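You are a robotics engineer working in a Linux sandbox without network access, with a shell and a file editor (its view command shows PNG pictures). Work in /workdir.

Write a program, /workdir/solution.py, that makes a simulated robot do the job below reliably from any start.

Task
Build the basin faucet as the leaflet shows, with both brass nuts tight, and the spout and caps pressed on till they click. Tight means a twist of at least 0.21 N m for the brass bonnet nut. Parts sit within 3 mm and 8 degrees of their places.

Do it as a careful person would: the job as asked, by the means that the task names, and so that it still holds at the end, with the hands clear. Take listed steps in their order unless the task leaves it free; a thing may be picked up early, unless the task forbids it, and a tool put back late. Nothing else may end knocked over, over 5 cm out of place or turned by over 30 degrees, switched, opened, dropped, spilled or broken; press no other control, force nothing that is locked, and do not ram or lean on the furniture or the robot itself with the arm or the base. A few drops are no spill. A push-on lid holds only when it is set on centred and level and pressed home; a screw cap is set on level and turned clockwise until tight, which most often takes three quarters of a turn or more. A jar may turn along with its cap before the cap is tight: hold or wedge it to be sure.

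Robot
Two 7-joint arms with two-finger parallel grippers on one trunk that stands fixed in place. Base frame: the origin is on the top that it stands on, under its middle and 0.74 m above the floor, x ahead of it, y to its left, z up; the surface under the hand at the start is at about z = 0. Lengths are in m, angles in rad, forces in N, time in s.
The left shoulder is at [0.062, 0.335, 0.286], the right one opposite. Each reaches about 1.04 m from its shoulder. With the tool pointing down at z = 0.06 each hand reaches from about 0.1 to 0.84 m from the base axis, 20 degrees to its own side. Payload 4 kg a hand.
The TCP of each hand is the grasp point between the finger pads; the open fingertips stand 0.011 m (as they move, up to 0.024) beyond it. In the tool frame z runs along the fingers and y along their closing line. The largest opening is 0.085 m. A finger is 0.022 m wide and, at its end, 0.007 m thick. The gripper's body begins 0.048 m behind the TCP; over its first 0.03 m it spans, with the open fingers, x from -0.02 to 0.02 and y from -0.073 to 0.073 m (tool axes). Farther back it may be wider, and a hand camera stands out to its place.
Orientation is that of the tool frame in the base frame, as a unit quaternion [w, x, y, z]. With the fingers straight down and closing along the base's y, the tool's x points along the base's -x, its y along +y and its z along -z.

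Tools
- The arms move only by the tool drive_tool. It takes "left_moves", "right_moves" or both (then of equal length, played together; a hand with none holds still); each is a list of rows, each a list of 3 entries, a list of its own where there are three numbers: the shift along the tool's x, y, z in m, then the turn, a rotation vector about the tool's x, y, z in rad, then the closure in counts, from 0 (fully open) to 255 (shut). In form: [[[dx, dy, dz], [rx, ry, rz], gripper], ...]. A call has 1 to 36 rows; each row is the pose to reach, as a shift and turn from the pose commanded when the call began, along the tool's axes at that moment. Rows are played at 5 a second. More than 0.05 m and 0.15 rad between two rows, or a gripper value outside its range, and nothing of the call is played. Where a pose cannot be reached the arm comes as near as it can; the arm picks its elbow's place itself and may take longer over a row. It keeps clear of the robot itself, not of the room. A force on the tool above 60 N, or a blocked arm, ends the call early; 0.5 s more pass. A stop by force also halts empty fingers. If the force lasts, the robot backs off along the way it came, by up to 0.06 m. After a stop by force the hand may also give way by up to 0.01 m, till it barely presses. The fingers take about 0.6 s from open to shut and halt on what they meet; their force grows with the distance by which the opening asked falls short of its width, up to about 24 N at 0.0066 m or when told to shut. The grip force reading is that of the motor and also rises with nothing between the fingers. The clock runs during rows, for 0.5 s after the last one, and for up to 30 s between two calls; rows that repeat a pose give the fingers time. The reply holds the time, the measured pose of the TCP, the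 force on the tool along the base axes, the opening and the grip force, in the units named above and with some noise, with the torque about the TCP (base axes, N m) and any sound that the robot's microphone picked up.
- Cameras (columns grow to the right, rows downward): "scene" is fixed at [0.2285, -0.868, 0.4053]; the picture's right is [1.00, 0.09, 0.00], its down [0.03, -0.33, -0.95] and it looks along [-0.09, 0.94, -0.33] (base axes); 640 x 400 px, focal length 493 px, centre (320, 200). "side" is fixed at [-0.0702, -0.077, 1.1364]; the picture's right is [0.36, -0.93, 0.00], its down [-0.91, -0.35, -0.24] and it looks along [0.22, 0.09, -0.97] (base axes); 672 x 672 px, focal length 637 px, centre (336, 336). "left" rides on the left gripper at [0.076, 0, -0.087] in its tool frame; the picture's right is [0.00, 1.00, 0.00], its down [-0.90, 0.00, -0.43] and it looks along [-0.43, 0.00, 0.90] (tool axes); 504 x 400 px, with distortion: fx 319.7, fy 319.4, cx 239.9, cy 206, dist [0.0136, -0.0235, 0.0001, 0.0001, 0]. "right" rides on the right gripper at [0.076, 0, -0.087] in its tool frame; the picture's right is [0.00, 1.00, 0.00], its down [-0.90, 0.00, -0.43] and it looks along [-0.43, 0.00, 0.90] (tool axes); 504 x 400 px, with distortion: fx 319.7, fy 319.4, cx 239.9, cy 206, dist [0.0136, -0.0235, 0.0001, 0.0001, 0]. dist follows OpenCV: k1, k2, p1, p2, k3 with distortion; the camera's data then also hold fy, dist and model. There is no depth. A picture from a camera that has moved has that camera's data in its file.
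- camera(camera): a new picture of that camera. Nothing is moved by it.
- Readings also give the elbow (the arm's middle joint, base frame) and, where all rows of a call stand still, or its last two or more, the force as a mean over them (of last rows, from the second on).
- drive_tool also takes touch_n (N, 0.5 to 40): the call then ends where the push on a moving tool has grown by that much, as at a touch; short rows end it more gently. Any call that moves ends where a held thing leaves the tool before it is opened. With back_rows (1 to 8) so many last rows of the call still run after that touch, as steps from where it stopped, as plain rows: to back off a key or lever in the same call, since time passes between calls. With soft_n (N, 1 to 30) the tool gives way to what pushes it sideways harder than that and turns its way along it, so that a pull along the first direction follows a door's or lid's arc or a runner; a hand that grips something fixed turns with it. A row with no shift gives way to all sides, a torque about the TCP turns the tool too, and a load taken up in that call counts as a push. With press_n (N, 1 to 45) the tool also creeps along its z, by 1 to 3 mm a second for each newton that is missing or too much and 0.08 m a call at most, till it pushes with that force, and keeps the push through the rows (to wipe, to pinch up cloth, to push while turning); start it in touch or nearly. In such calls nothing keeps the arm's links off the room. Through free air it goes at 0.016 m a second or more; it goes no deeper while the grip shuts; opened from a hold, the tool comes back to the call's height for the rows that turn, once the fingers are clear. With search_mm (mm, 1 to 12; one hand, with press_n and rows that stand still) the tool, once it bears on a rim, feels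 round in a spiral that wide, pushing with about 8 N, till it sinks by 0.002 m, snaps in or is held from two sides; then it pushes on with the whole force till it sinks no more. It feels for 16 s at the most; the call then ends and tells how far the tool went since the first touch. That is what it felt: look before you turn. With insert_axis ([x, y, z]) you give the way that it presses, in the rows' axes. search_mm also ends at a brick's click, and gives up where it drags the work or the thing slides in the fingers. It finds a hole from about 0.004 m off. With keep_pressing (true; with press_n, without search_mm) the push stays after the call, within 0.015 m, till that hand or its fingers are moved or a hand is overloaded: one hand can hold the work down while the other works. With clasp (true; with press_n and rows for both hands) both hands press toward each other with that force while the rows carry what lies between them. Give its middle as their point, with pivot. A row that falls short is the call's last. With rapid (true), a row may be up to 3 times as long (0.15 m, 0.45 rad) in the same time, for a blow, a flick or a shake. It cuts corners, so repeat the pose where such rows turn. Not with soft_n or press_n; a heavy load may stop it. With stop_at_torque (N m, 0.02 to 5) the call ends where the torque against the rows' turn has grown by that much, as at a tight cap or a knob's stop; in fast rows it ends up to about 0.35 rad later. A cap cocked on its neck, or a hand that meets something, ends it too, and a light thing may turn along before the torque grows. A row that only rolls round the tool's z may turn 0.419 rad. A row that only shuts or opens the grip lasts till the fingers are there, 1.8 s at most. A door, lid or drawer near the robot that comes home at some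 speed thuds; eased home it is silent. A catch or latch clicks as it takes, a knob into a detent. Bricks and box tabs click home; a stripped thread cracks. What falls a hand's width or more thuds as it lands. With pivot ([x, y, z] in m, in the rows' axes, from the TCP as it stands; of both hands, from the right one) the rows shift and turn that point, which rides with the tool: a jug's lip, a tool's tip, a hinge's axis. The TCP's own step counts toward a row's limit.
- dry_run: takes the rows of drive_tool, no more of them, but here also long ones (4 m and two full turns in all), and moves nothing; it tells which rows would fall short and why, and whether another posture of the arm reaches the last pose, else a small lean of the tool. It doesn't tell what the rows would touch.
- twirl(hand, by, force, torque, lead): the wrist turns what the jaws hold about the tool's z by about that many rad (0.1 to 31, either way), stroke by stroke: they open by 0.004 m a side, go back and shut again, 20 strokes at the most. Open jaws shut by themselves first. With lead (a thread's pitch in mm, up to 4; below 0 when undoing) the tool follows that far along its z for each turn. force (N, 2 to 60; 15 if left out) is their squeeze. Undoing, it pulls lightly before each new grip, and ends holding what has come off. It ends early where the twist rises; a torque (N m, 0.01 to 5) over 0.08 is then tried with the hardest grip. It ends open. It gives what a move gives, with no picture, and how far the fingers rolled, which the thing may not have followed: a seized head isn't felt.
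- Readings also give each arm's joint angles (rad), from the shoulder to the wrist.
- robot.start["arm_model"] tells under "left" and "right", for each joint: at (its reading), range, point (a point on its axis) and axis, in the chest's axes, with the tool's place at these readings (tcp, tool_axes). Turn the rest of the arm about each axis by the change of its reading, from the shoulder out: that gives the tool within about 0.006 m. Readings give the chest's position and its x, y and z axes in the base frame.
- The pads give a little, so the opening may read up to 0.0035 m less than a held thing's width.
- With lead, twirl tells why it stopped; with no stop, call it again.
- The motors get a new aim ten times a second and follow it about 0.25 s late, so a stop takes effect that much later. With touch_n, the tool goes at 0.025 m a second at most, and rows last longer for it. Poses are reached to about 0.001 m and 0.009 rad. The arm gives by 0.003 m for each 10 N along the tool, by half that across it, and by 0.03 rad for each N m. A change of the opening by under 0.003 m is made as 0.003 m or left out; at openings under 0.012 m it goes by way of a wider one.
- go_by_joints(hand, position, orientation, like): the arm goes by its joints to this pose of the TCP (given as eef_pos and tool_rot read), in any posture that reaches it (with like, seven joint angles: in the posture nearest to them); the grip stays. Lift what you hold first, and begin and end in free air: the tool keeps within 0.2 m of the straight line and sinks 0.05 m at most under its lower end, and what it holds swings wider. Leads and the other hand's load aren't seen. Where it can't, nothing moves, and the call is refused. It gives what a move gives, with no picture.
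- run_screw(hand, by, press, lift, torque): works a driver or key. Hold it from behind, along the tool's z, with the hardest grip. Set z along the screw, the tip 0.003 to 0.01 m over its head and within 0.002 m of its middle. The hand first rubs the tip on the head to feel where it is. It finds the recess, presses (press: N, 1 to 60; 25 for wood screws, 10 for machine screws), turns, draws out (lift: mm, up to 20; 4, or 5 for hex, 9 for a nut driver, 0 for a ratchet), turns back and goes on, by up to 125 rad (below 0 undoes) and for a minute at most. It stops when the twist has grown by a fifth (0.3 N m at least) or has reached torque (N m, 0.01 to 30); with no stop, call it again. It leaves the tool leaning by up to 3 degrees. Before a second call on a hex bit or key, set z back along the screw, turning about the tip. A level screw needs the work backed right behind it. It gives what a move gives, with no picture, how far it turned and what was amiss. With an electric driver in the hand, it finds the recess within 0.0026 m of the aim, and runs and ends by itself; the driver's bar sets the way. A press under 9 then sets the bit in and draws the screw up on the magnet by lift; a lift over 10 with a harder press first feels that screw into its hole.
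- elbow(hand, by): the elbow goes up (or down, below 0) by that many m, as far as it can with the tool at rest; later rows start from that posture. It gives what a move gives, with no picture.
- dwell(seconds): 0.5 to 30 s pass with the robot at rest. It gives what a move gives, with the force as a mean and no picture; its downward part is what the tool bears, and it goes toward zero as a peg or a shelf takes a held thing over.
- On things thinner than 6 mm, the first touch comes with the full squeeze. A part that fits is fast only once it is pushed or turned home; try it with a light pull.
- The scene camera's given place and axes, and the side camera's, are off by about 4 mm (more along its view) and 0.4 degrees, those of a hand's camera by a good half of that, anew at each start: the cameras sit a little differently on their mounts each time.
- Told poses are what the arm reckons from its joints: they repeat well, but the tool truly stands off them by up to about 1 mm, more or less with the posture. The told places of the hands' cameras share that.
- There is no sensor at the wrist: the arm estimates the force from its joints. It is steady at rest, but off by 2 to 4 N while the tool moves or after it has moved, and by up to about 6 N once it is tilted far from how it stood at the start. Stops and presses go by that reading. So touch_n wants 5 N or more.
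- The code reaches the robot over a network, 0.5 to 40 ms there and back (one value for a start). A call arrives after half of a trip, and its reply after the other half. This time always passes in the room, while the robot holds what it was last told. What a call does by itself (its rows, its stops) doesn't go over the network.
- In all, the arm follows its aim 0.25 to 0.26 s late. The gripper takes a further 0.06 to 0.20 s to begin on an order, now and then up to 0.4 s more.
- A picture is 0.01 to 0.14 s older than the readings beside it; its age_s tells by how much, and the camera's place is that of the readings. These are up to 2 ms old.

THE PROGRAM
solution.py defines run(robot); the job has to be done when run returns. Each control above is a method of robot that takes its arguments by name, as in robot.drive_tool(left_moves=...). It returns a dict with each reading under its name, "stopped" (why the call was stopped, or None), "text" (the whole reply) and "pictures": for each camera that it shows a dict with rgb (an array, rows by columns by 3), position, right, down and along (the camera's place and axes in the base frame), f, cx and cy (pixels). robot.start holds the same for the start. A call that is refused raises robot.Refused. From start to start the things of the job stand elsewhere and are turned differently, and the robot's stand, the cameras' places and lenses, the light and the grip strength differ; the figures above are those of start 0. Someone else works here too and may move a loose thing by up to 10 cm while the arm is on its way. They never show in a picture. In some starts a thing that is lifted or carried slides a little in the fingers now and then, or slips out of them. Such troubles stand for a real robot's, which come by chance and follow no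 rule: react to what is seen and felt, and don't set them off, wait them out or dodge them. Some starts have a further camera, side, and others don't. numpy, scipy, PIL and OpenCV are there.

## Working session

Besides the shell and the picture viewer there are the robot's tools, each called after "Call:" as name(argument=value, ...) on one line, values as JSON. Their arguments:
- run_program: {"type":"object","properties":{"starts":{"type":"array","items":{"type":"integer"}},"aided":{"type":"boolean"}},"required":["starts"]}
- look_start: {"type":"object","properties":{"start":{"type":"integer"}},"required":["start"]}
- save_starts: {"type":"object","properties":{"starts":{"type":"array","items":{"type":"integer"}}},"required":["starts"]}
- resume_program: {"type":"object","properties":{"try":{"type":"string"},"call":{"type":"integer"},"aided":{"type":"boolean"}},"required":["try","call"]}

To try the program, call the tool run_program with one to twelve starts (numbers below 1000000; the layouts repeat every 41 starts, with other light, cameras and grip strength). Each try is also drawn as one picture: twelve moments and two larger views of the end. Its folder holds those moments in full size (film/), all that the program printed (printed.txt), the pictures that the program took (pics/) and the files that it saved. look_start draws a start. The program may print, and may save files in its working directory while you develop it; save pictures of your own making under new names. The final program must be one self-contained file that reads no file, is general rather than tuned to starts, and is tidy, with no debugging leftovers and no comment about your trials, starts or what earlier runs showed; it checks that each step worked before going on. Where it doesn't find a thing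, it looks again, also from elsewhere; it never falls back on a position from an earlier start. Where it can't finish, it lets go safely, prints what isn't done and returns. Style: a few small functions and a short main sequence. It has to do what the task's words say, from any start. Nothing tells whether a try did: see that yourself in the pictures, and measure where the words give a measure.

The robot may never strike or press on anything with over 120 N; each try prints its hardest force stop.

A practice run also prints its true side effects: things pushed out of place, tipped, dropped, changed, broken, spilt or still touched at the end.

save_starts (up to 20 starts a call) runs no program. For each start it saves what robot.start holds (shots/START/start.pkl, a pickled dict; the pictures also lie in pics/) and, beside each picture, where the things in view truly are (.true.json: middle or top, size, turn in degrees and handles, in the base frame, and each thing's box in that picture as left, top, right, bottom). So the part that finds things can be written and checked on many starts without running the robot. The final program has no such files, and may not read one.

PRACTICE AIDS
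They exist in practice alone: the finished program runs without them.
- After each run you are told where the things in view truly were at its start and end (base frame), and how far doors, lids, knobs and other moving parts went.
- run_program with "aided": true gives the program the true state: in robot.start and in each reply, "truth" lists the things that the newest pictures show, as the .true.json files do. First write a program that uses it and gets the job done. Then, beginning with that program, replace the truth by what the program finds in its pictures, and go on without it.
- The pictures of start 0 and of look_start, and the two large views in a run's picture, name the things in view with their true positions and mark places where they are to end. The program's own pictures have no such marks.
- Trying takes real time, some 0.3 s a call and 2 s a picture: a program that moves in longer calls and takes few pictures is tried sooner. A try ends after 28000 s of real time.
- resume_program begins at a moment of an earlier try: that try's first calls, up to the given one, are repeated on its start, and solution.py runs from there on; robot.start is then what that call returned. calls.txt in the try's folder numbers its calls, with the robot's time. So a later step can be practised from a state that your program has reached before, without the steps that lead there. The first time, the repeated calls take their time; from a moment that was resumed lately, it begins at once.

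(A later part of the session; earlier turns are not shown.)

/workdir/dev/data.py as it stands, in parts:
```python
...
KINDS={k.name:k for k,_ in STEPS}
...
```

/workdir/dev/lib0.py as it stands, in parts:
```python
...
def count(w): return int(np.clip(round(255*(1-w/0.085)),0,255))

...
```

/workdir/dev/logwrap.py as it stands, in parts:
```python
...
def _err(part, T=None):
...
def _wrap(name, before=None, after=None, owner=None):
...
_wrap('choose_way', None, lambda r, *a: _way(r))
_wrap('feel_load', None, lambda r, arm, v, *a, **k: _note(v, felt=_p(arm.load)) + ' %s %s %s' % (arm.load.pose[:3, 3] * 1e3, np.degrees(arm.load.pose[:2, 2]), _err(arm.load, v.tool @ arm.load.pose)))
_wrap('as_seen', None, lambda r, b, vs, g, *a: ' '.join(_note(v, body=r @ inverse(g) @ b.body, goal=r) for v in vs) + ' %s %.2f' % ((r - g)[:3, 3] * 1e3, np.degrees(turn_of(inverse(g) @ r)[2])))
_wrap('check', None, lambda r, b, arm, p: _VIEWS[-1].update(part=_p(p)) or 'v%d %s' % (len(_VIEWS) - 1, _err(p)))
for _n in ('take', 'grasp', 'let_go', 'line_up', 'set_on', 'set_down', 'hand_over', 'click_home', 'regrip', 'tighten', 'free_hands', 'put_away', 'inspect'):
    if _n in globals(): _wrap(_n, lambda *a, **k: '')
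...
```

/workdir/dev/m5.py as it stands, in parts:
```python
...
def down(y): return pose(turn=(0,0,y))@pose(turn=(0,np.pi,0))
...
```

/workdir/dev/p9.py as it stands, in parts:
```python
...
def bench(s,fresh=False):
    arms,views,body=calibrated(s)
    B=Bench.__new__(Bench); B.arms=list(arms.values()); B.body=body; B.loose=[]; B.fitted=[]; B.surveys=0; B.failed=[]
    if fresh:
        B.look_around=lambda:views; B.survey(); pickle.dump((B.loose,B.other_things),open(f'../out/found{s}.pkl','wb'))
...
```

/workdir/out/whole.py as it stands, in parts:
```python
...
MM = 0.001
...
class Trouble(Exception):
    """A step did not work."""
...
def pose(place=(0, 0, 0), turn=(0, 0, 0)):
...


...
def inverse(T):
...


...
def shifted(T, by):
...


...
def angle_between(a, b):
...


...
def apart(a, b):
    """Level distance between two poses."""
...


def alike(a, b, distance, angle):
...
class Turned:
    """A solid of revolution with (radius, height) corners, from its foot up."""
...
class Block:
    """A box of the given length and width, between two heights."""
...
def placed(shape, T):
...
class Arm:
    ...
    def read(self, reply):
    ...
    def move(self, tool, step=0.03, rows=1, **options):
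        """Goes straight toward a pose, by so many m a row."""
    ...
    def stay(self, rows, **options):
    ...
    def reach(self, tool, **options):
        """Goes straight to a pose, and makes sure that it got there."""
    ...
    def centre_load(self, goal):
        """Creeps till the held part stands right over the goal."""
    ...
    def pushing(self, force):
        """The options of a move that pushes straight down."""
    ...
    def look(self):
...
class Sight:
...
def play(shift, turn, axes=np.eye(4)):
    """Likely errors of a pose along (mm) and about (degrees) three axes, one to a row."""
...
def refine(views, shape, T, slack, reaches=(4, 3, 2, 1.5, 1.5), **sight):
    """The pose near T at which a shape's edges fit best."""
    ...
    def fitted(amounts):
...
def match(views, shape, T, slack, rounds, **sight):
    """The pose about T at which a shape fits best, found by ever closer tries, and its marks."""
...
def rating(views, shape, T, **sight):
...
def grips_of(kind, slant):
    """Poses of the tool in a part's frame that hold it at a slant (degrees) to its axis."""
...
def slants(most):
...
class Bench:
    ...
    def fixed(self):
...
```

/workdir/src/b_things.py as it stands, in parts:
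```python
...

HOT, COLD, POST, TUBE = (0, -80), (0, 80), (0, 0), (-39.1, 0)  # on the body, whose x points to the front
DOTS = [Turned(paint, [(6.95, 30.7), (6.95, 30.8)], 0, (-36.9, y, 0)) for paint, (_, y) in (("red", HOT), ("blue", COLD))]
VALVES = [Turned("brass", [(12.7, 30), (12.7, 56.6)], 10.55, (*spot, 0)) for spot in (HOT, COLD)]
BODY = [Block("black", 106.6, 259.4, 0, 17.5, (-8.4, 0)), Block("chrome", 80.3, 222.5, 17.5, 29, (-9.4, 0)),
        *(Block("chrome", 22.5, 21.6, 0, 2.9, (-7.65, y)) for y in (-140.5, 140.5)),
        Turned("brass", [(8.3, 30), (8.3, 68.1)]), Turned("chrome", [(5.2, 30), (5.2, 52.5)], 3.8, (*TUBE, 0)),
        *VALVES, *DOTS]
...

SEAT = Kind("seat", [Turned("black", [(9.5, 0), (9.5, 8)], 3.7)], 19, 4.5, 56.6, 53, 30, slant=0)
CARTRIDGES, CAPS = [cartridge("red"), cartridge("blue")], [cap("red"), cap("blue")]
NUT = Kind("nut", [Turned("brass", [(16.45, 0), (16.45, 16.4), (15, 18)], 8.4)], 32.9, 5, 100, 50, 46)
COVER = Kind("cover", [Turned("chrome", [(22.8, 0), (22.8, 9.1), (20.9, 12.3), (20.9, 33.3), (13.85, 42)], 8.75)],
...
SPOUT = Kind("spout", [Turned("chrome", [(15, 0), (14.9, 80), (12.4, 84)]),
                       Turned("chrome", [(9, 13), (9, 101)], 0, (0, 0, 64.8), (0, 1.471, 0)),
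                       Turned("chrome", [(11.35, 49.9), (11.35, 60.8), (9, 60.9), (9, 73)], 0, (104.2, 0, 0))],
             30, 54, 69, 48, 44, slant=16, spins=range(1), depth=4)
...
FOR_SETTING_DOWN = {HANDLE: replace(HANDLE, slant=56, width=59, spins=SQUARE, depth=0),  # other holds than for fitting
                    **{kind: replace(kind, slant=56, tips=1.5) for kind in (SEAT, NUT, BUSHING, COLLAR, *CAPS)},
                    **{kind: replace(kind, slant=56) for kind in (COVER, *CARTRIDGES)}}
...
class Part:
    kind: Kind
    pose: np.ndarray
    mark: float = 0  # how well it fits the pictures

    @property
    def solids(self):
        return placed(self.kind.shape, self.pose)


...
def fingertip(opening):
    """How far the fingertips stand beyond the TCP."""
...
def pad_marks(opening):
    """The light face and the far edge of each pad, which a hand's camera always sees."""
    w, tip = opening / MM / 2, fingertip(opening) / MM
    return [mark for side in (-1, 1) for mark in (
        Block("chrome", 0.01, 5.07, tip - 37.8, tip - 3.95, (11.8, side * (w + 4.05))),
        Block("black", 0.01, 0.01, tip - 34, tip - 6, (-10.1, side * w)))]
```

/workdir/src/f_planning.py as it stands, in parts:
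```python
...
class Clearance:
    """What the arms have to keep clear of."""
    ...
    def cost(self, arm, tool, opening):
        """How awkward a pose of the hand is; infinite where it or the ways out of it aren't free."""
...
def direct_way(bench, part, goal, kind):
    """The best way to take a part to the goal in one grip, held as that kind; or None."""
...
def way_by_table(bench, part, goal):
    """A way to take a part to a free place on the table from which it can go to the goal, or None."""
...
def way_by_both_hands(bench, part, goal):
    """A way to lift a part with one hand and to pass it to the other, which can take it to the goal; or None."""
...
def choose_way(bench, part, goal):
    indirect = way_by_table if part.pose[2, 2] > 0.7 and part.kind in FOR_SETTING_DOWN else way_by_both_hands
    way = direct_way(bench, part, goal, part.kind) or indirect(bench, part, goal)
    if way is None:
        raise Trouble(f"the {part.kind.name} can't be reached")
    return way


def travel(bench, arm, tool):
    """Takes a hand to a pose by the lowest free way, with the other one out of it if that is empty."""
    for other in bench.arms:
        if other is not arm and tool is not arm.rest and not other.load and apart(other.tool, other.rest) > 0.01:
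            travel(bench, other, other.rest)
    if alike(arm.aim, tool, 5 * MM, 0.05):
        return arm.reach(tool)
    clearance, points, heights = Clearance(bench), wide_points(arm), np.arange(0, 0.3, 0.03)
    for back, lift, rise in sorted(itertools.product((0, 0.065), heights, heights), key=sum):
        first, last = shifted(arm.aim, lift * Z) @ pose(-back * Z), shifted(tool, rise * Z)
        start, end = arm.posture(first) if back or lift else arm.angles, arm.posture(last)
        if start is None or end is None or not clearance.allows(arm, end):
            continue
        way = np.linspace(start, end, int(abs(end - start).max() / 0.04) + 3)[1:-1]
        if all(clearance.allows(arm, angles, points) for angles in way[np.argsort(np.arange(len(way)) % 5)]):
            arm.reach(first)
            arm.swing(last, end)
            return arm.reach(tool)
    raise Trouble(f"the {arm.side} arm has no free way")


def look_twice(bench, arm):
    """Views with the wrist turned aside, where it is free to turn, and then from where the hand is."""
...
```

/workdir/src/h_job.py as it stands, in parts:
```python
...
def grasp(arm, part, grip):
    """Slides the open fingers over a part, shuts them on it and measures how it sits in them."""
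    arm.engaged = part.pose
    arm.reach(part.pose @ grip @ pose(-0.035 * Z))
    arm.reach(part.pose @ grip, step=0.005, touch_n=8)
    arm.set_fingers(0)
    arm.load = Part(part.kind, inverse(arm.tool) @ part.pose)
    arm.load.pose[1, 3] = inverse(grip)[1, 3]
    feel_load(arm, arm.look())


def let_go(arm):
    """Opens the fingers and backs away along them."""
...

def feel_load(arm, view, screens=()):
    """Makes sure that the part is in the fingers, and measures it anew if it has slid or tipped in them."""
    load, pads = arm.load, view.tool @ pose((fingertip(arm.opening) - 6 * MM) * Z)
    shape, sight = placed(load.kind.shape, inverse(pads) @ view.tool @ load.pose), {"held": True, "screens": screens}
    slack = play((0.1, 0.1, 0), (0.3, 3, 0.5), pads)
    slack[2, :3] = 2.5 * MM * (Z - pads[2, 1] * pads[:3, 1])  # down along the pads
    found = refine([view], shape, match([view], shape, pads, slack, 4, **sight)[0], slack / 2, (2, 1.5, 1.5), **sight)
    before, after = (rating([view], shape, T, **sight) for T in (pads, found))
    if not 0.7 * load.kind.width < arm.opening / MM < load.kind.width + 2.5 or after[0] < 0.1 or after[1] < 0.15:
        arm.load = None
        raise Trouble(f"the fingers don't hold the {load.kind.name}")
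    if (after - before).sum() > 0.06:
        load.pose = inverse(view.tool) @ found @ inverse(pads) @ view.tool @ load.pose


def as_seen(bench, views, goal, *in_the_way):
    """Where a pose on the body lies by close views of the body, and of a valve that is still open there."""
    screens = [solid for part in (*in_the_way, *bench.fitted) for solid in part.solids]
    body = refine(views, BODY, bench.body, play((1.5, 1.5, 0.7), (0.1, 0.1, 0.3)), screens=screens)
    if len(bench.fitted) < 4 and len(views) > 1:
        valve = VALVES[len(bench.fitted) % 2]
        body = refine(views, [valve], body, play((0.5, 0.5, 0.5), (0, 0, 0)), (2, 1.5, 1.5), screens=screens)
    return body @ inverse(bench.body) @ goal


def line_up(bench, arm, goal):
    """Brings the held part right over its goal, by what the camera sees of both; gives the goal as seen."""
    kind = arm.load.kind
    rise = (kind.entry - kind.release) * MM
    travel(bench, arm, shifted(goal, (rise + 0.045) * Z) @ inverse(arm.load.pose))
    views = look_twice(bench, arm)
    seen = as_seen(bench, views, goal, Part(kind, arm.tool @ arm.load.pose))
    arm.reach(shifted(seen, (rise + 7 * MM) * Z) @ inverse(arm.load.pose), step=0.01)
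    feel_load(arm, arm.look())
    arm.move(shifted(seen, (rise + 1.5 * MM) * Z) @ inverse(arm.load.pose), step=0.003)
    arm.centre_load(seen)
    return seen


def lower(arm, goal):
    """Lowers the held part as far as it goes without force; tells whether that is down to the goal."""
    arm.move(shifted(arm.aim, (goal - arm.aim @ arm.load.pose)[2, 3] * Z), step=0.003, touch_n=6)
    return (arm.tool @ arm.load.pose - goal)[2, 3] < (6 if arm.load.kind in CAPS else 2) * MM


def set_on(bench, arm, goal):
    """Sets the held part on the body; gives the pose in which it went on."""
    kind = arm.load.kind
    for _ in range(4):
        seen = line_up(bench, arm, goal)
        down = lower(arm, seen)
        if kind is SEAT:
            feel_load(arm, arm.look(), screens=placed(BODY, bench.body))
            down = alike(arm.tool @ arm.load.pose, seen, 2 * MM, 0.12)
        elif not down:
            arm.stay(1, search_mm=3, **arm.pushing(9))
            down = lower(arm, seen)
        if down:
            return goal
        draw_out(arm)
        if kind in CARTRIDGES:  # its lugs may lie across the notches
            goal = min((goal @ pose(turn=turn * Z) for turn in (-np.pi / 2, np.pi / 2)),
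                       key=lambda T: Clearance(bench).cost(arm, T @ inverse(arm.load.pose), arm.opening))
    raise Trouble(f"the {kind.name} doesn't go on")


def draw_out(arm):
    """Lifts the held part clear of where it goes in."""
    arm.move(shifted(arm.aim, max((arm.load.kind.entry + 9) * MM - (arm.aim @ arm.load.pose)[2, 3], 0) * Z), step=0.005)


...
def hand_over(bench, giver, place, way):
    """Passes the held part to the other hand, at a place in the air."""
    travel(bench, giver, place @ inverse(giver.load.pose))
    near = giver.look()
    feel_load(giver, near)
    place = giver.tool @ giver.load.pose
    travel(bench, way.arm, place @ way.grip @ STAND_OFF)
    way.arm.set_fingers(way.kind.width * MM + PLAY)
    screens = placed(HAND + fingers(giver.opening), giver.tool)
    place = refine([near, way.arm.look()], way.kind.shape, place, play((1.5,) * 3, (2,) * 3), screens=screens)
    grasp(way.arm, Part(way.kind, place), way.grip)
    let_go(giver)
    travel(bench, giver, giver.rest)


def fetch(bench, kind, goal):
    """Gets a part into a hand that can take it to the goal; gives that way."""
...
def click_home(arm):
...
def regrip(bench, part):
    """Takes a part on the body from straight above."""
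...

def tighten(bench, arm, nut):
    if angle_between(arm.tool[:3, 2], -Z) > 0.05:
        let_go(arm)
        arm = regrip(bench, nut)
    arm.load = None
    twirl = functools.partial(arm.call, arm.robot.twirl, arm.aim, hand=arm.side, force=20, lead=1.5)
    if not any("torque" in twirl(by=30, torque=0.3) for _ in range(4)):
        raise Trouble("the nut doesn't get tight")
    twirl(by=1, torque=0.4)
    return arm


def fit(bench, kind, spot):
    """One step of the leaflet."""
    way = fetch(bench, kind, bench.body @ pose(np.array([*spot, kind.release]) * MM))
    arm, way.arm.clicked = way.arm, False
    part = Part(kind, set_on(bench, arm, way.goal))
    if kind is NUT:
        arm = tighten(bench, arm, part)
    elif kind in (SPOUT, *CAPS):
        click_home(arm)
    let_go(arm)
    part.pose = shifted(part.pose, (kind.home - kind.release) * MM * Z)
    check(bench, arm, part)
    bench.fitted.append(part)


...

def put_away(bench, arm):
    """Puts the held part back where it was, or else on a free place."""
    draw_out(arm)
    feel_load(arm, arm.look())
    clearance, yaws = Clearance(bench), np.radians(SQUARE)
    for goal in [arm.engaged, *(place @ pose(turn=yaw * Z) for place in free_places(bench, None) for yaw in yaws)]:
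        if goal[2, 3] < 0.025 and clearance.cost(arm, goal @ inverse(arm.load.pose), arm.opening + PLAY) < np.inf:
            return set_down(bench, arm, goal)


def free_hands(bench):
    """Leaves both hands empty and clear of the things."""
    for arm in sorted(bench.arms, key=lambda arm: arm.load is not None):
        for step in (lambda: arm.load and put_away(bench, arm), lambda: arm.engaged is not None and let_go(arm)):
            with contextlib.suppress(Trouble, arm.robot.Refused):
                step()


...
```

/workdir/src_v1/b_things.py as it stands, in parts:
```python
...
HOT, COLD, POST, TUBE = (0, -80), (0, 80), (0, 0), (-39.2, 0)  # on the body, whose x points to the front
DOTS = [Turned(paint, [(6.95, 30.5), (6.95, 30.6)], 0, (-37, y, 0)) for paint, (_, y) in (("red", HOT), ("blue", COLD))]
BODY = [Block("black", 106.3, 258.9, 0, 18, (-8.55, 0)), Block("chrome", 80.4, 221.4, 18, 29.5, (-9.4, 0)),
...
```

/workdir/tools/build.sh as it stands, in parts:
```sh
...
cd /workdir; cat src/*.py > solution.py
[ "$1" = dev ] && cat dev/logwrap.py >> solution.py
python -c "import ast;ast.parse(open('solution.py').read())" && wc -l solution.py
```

```bash
cd /workdir && cp -r src src_v3 && python - <<'E'
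import re
def sub(f,a,b,n=1):
    s=open(f).read(); assert s.count(a)>=1,(f,a); open(f,'w').write(s.replace(a,b) if n==0 else s.replace(a,b,n))
f='src/b_things.py'
sub(f,'(0, 0), (-39.1, 0)','(0, 0), (-39, 0)')
sub(f,'[(6.95, 30.7), (6.95, 30.8)], 0, (-36.9, y, 0))','[(6.95, 30.5), (6.95, 30.6)], 0, (-37, y, 0))')
sub(f,'(12.7, 56.6)], 10.55','(12.7, 56.5)], 10.5')
sub(f,'Block("black", 106.6, 259.4, 0, 17.5, (-8.4, 0)), Block("chrome", 80.3, 222.5, 17.5, 29, (-9.4, 0))','Block("black", 106.5, 259.2, 0, 17.55, (-8.5, 0)), Block("chrome", 80.4, 222.1, 17.55, 29.15, (-9.45, 0))')
sub(f,'22.5, 21.6, 0, 2.9, (-7.65, y)','22.55, 21.7, 0, 2.9, (-7.8, y)')
sub(f,'(8.3, 68.1)]), Turned("chrome", [(5.2, 30), (5.2, 52.5)], 3.8,','(8.3, 67.9)]), Turned("chrome", [(6, 30), (6, 52.4)], 4.4,')
sub(f,'19, 4.5, 56.6, 53, 30, slant=0','19, 4.2, 56.5, 53, 30, slant=0')
sub(f,'0.01, 5.07, tip - 37.8, tip - 3.95, (11.8, side * (w + 4.05))','0.01, 5.06, tip - 37.9, tip - 4.1, (10.95, side * (w + 4.02))')
sub(f,'(-10.1, side * w)','(-11, side * w)')
sub(f,'''    mark: float = 0  # how well it fits the pictures
''','''    mark: float = 0  # how well it fits the pictures
    tight: bool = False
''')
f='src/f_planning.py'
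sub(f,'and apart(other.tool, other.rest) > 0.01:','and not alike(other.tool, other.rest, 0.01, 0.1):')
sub(f,'''    indirect = way_by_table if part.pose[2, 2] > 0.7 and part.kind in FOR_SETTING_DOWN else way_by_both_hands
    way = direct_way(bench, part, goal, part.kind) or indirect(bench, part, goal)
''','''    way = (direct_way(bench, part, goal, part.kind) or part.kind in FOR_SETTING_DOWN and way_by_table(bench, part, goal)
           or way_by_both_hands(bench, part, goal))
''')
f='src/h_job.py'
s=open(f).read()
a=s.index('def feel_load'); b=s.index('def as_seen')
s=s[:a]+'''def feel_load(arm):
    """Makes sure that the part is in the fingers, and measures it anew if it has slid or tipped in them."""
    load, view = arm.load, arm.look()
    held = 0.7 * load.kind.width < arm.opening / MM < load.kind.width + 2.5
    if held and load.kind.name != "seat":  # rubber is squashed out of shape
        pads = view.tool @ pose((fingertip(arm.opening) - 6 * MM) * Z)
        shape = placed(load.kind.shape, inverse(pads) @ view.tool @ load.pose)
        slack = play((0.1, 0.1, 0), (0.3, 3, 0.5), pads)
        slack[2, :3] = 2.5 * MM * (Z - pads[2, 1] * pads[:3, 1])  # down along the pads
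        found = match([view], shape, pads, slack, 4, held=True)[0]
        found = refine([view], shape, found, slack / 2, (2, 1.5, 1.5), held=True)
        before, after = (rating([view], shape, T, held=True) for T in (pads, found))
        held = after[0] > 0.1 and after[1] > 0.15
        if (after - before).sum() > 0.06:
            load.pose = inverse(view.tool) @ found @ inverse(pads) @ view.tool @ load.pose
    if not held:
        arm.load = None
        raise Trouble(f"the fingers don't hold the {load.kind.name}")
    return view


'''+s[b:]
s=s.replace('feel_load(arm, arm.look())','feel_load(arm)').replace('''    near = giver.look()
    feel_load(giver, near)
''','''    near = feel_load(giver)
''')
a=s.index('def line_up'); b=s.index('def draw_out')
s=s[:a]+'''def line_up(bench, arm, goal):
    """Brings the held part near its goal and looks at both; gives the goal as seen."""
    kind = arm.load.kind
    rise = (kind.entry - kind.release) * MM
    travel(bench, arm, shifted(goal, (rise + 0.045) * Z) @ inverse(arm.load.pose))
    views = look_twice(bench, arm)
    seen = as_seen(bench, views, goal, Part(kind, arm.tool @ arm.load.pose))
    arm.reach(shifted(seen, (rise + 7 * MM) * Z) @ inverse(arm.load.pose), step=0.01)
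    feel_load(arm)
    return seen


def lower(arm, goal):
    """Lowers the held part as far as it goes without force; tells whether that is down to the goal."""
    kind = arm.load.kind
    step, slack = (1, 0.85) if kind is SEAT else (3, 6 if kind in CAPS else 2)
    arm.move(shifted(arm.aim, (goal - arm.aim @ arm.load.pose)[2, 3] * Z), step=step * MM, touch_n=6)
    return (arm.tool @ arm.load.pose - goal)[2, 3] < slack * MM


def slip_in(arm, goal):
    """Lowers the held part from right over the goal, and feels for the way in; tells whether it went down."""
    kind = arm.load.kind
    asides = 1.3 * MM * np.array([0 * X, X, -X, Y, -Y]) @ arm.tool[:3, :3].T
    for aside in asides if kind is SEAT else asides[:1]:  # rubber would tip over in a search
        arm.move(shifted(goal, aside + (kind.entry - kind.release + 1.5) * MM * Z) @ inverse(arm.load.pose), step=0.003)
        arm.centre_load(shifted(goal, aside))
        if lower(arm, goal):
            return True
    if kind is not SEAT:
        arm.stay(1, search_mm=3, **arm.pushing(9))
        return lower(arm, goal)


def set_on(bench, arm, goal):
    """Sets the held part on the body; gives the pose in which it went on."""
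    kind = arm.load.kind
    for _ in range(4):
        if slip_in(arm, line_up(bench, arm, goal)):
            return goal
        draw_out(arm)
        if kind in CARTRIDGES:  # its lugs may lie across the notches
            goal = min((goal @ pose(turn=turn * Z) for turn in (-np.pi / 2, np.pi / 2)),
                       key=lambda T: Clearance(bench).cost(arm, T @ inverse(arm.load.pose), arm.opening))
    raise Trouble(f"the {kind.name} doesn't go on")


'''+s[b:]
a=s.index('def tighten'); b=s.index('def put_away')
s=s[:a]+'''def tighten(bench, nut, arm=None):
    """Screws a nut down till the twist has risen well over what is asked."""
    if arm is None:
        arm = regrip(bench, nut)
    arm.load = None
    twirl = functools.partial(arm.call, arm.robot.twirl, arm.aim, hand=arm.side, force=20, lead=1.5)
    if not any("torque" in twirl(by=30, torque=0.3) for _ in range(4)):
        raise Trouble("the nut doesn't get tight")
    twirl(by=1, torque=0.4)
    nut.tight = True
    let_go(arm)


def check(bench, arm, part):
    """Makes sure by the hand's camera that a part sits in its place."""
    screens = [solid for shape in bench.fixed()[3:] for solid in shape]
    return rating([arm.look()], part.kind.shape, part.pose, screens=screens)


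def fit(bench, kind, spot):
    """One step of the leaflet."""
    way = fetch(bench, kind, bench.body @ pose(np.array([*spot, kind.release]) * MM))
    arm, way.arm.clicked = way.arm, False
    part = Part(kind, shifted(set_on(bench, arm, way.goal), (kind.home - kind.release) * MM * Z))
    if kind in (SPOUT, *CAPS):
        click_home(arm)
    if kind is NUT and angle_between(arm.tool[:3, 2], -Z) < 0.05:
        bench.fitted.append(part)
        return tighten(bench, part, arm)
    let_go(arm)
    check(bench, arm, part)
    bench.fitted.append(part)


'''+s[b:]
s=s.replace('''                fit(bench, kind, spot)
''','''                for nut in [part for part in bench.fitted if part.kind is NUT and not part.tight]:
                    tighten(bench, nut)
                fit(bench, kind, spot)
''')
s=s.replace('''    for arm in sorted(bench.arms, key=lambda arm: arm.load is not None):
''','''    for arm in sorted(bench.arms, key=lambda arm: arm.load is not None):
        bench.failed.append(arm.tool)
''')
open(f,'w').write(s)
f='dev/logwrap.py'
sub(f,'''_wrap('feel_load', None, lambda r, arm, v, *a, **k:''','''_wrap('feel_load', None, lambda v, arm:''')
sub(f,"""'v%d %s' % (len(_VIEWS) - 1, _err(p)))""","""'v%d %s %s' % (len(_VIEWS) - 1, r, _err(p)))""")
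sub(f,"'put_away', 'inspect'","'put_away', 'slip_in'")
E
tools/build.sh dev; grep -n "regrip" -A10 src/h_job.py | head -14
```

```text
1451 solution.py
175:def regrip(bench, part):
176-    """Takes a part on the body from straight above."""
177-    clearance = Clearance(bench, part)
178-    for _, arm, grip in cheapest((cost, arm, grip) for arm in bench.arms for cost, grip in clearance.grips(arm, part.kind, part.pose, 0)):
179-        travel(bench, arm, part.pose @ grip @ STAND_OFF)
180-        arm.set_fingers(part.kind.width * MM + PLAY)
181-        grasp(arm, Part(part.kind, as_seen(bench, look_twice(bench, arm), part.pose, part)), grip)
182-        return arm
183-    raise Trouble(f"the {part.kind.name} can't be reached from above")
184-
185-
--
189:        arm = regrip(bench, nut)
190-    arm.load = None
```

```bash
cd /workdir && python - <<'E'
def sub(f,a,b):
    s=open(f).read(); assert s.count(a)==1,(f,a); open(f,'w').write(s.replace(a,b))
sub('src/b_things.py','32.9, 5, 100, 50, 46)','32.9, 5, 100, 50, 50)')
sub('src/h_job.py','''    nut.tight = True
''','''    nut.pose, nut.tight = shifted(nut.pose, -4 * MM * Z), True
''')
E
tools/build.sh dev; cd dev; python - <<'E'
from data import *
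for k in KINDS.values(): print(k.name,[len(grips_of(k,s)) for s in slants(k.slant)])
E
```

```text
1451 solution.py
seat [24]
red cartridge [4, 4, 4]
blue cartridge [4, 4, 4]
nut [24, 24, 24, 24, 24, 24, 24]
cover [24, 24, 24, 24, 24, 24, 24]
bushing [24, 24, 24, 24, 24, 24, 24]
collar [24, 24, 24, 24, 24, 24, 24]
spout [1, 1, 1, 1, 1]
handle [4, 4, 4, 4, 4]
red cap [24, 24, 24, 24, 24, 24, 24]
blue cap [24, 24, 24, 24, 24, 24, 24]
rod [24, 24, 24, 24, 24, 24, 24, 24, 24, 24, 24, 24, 24]
```

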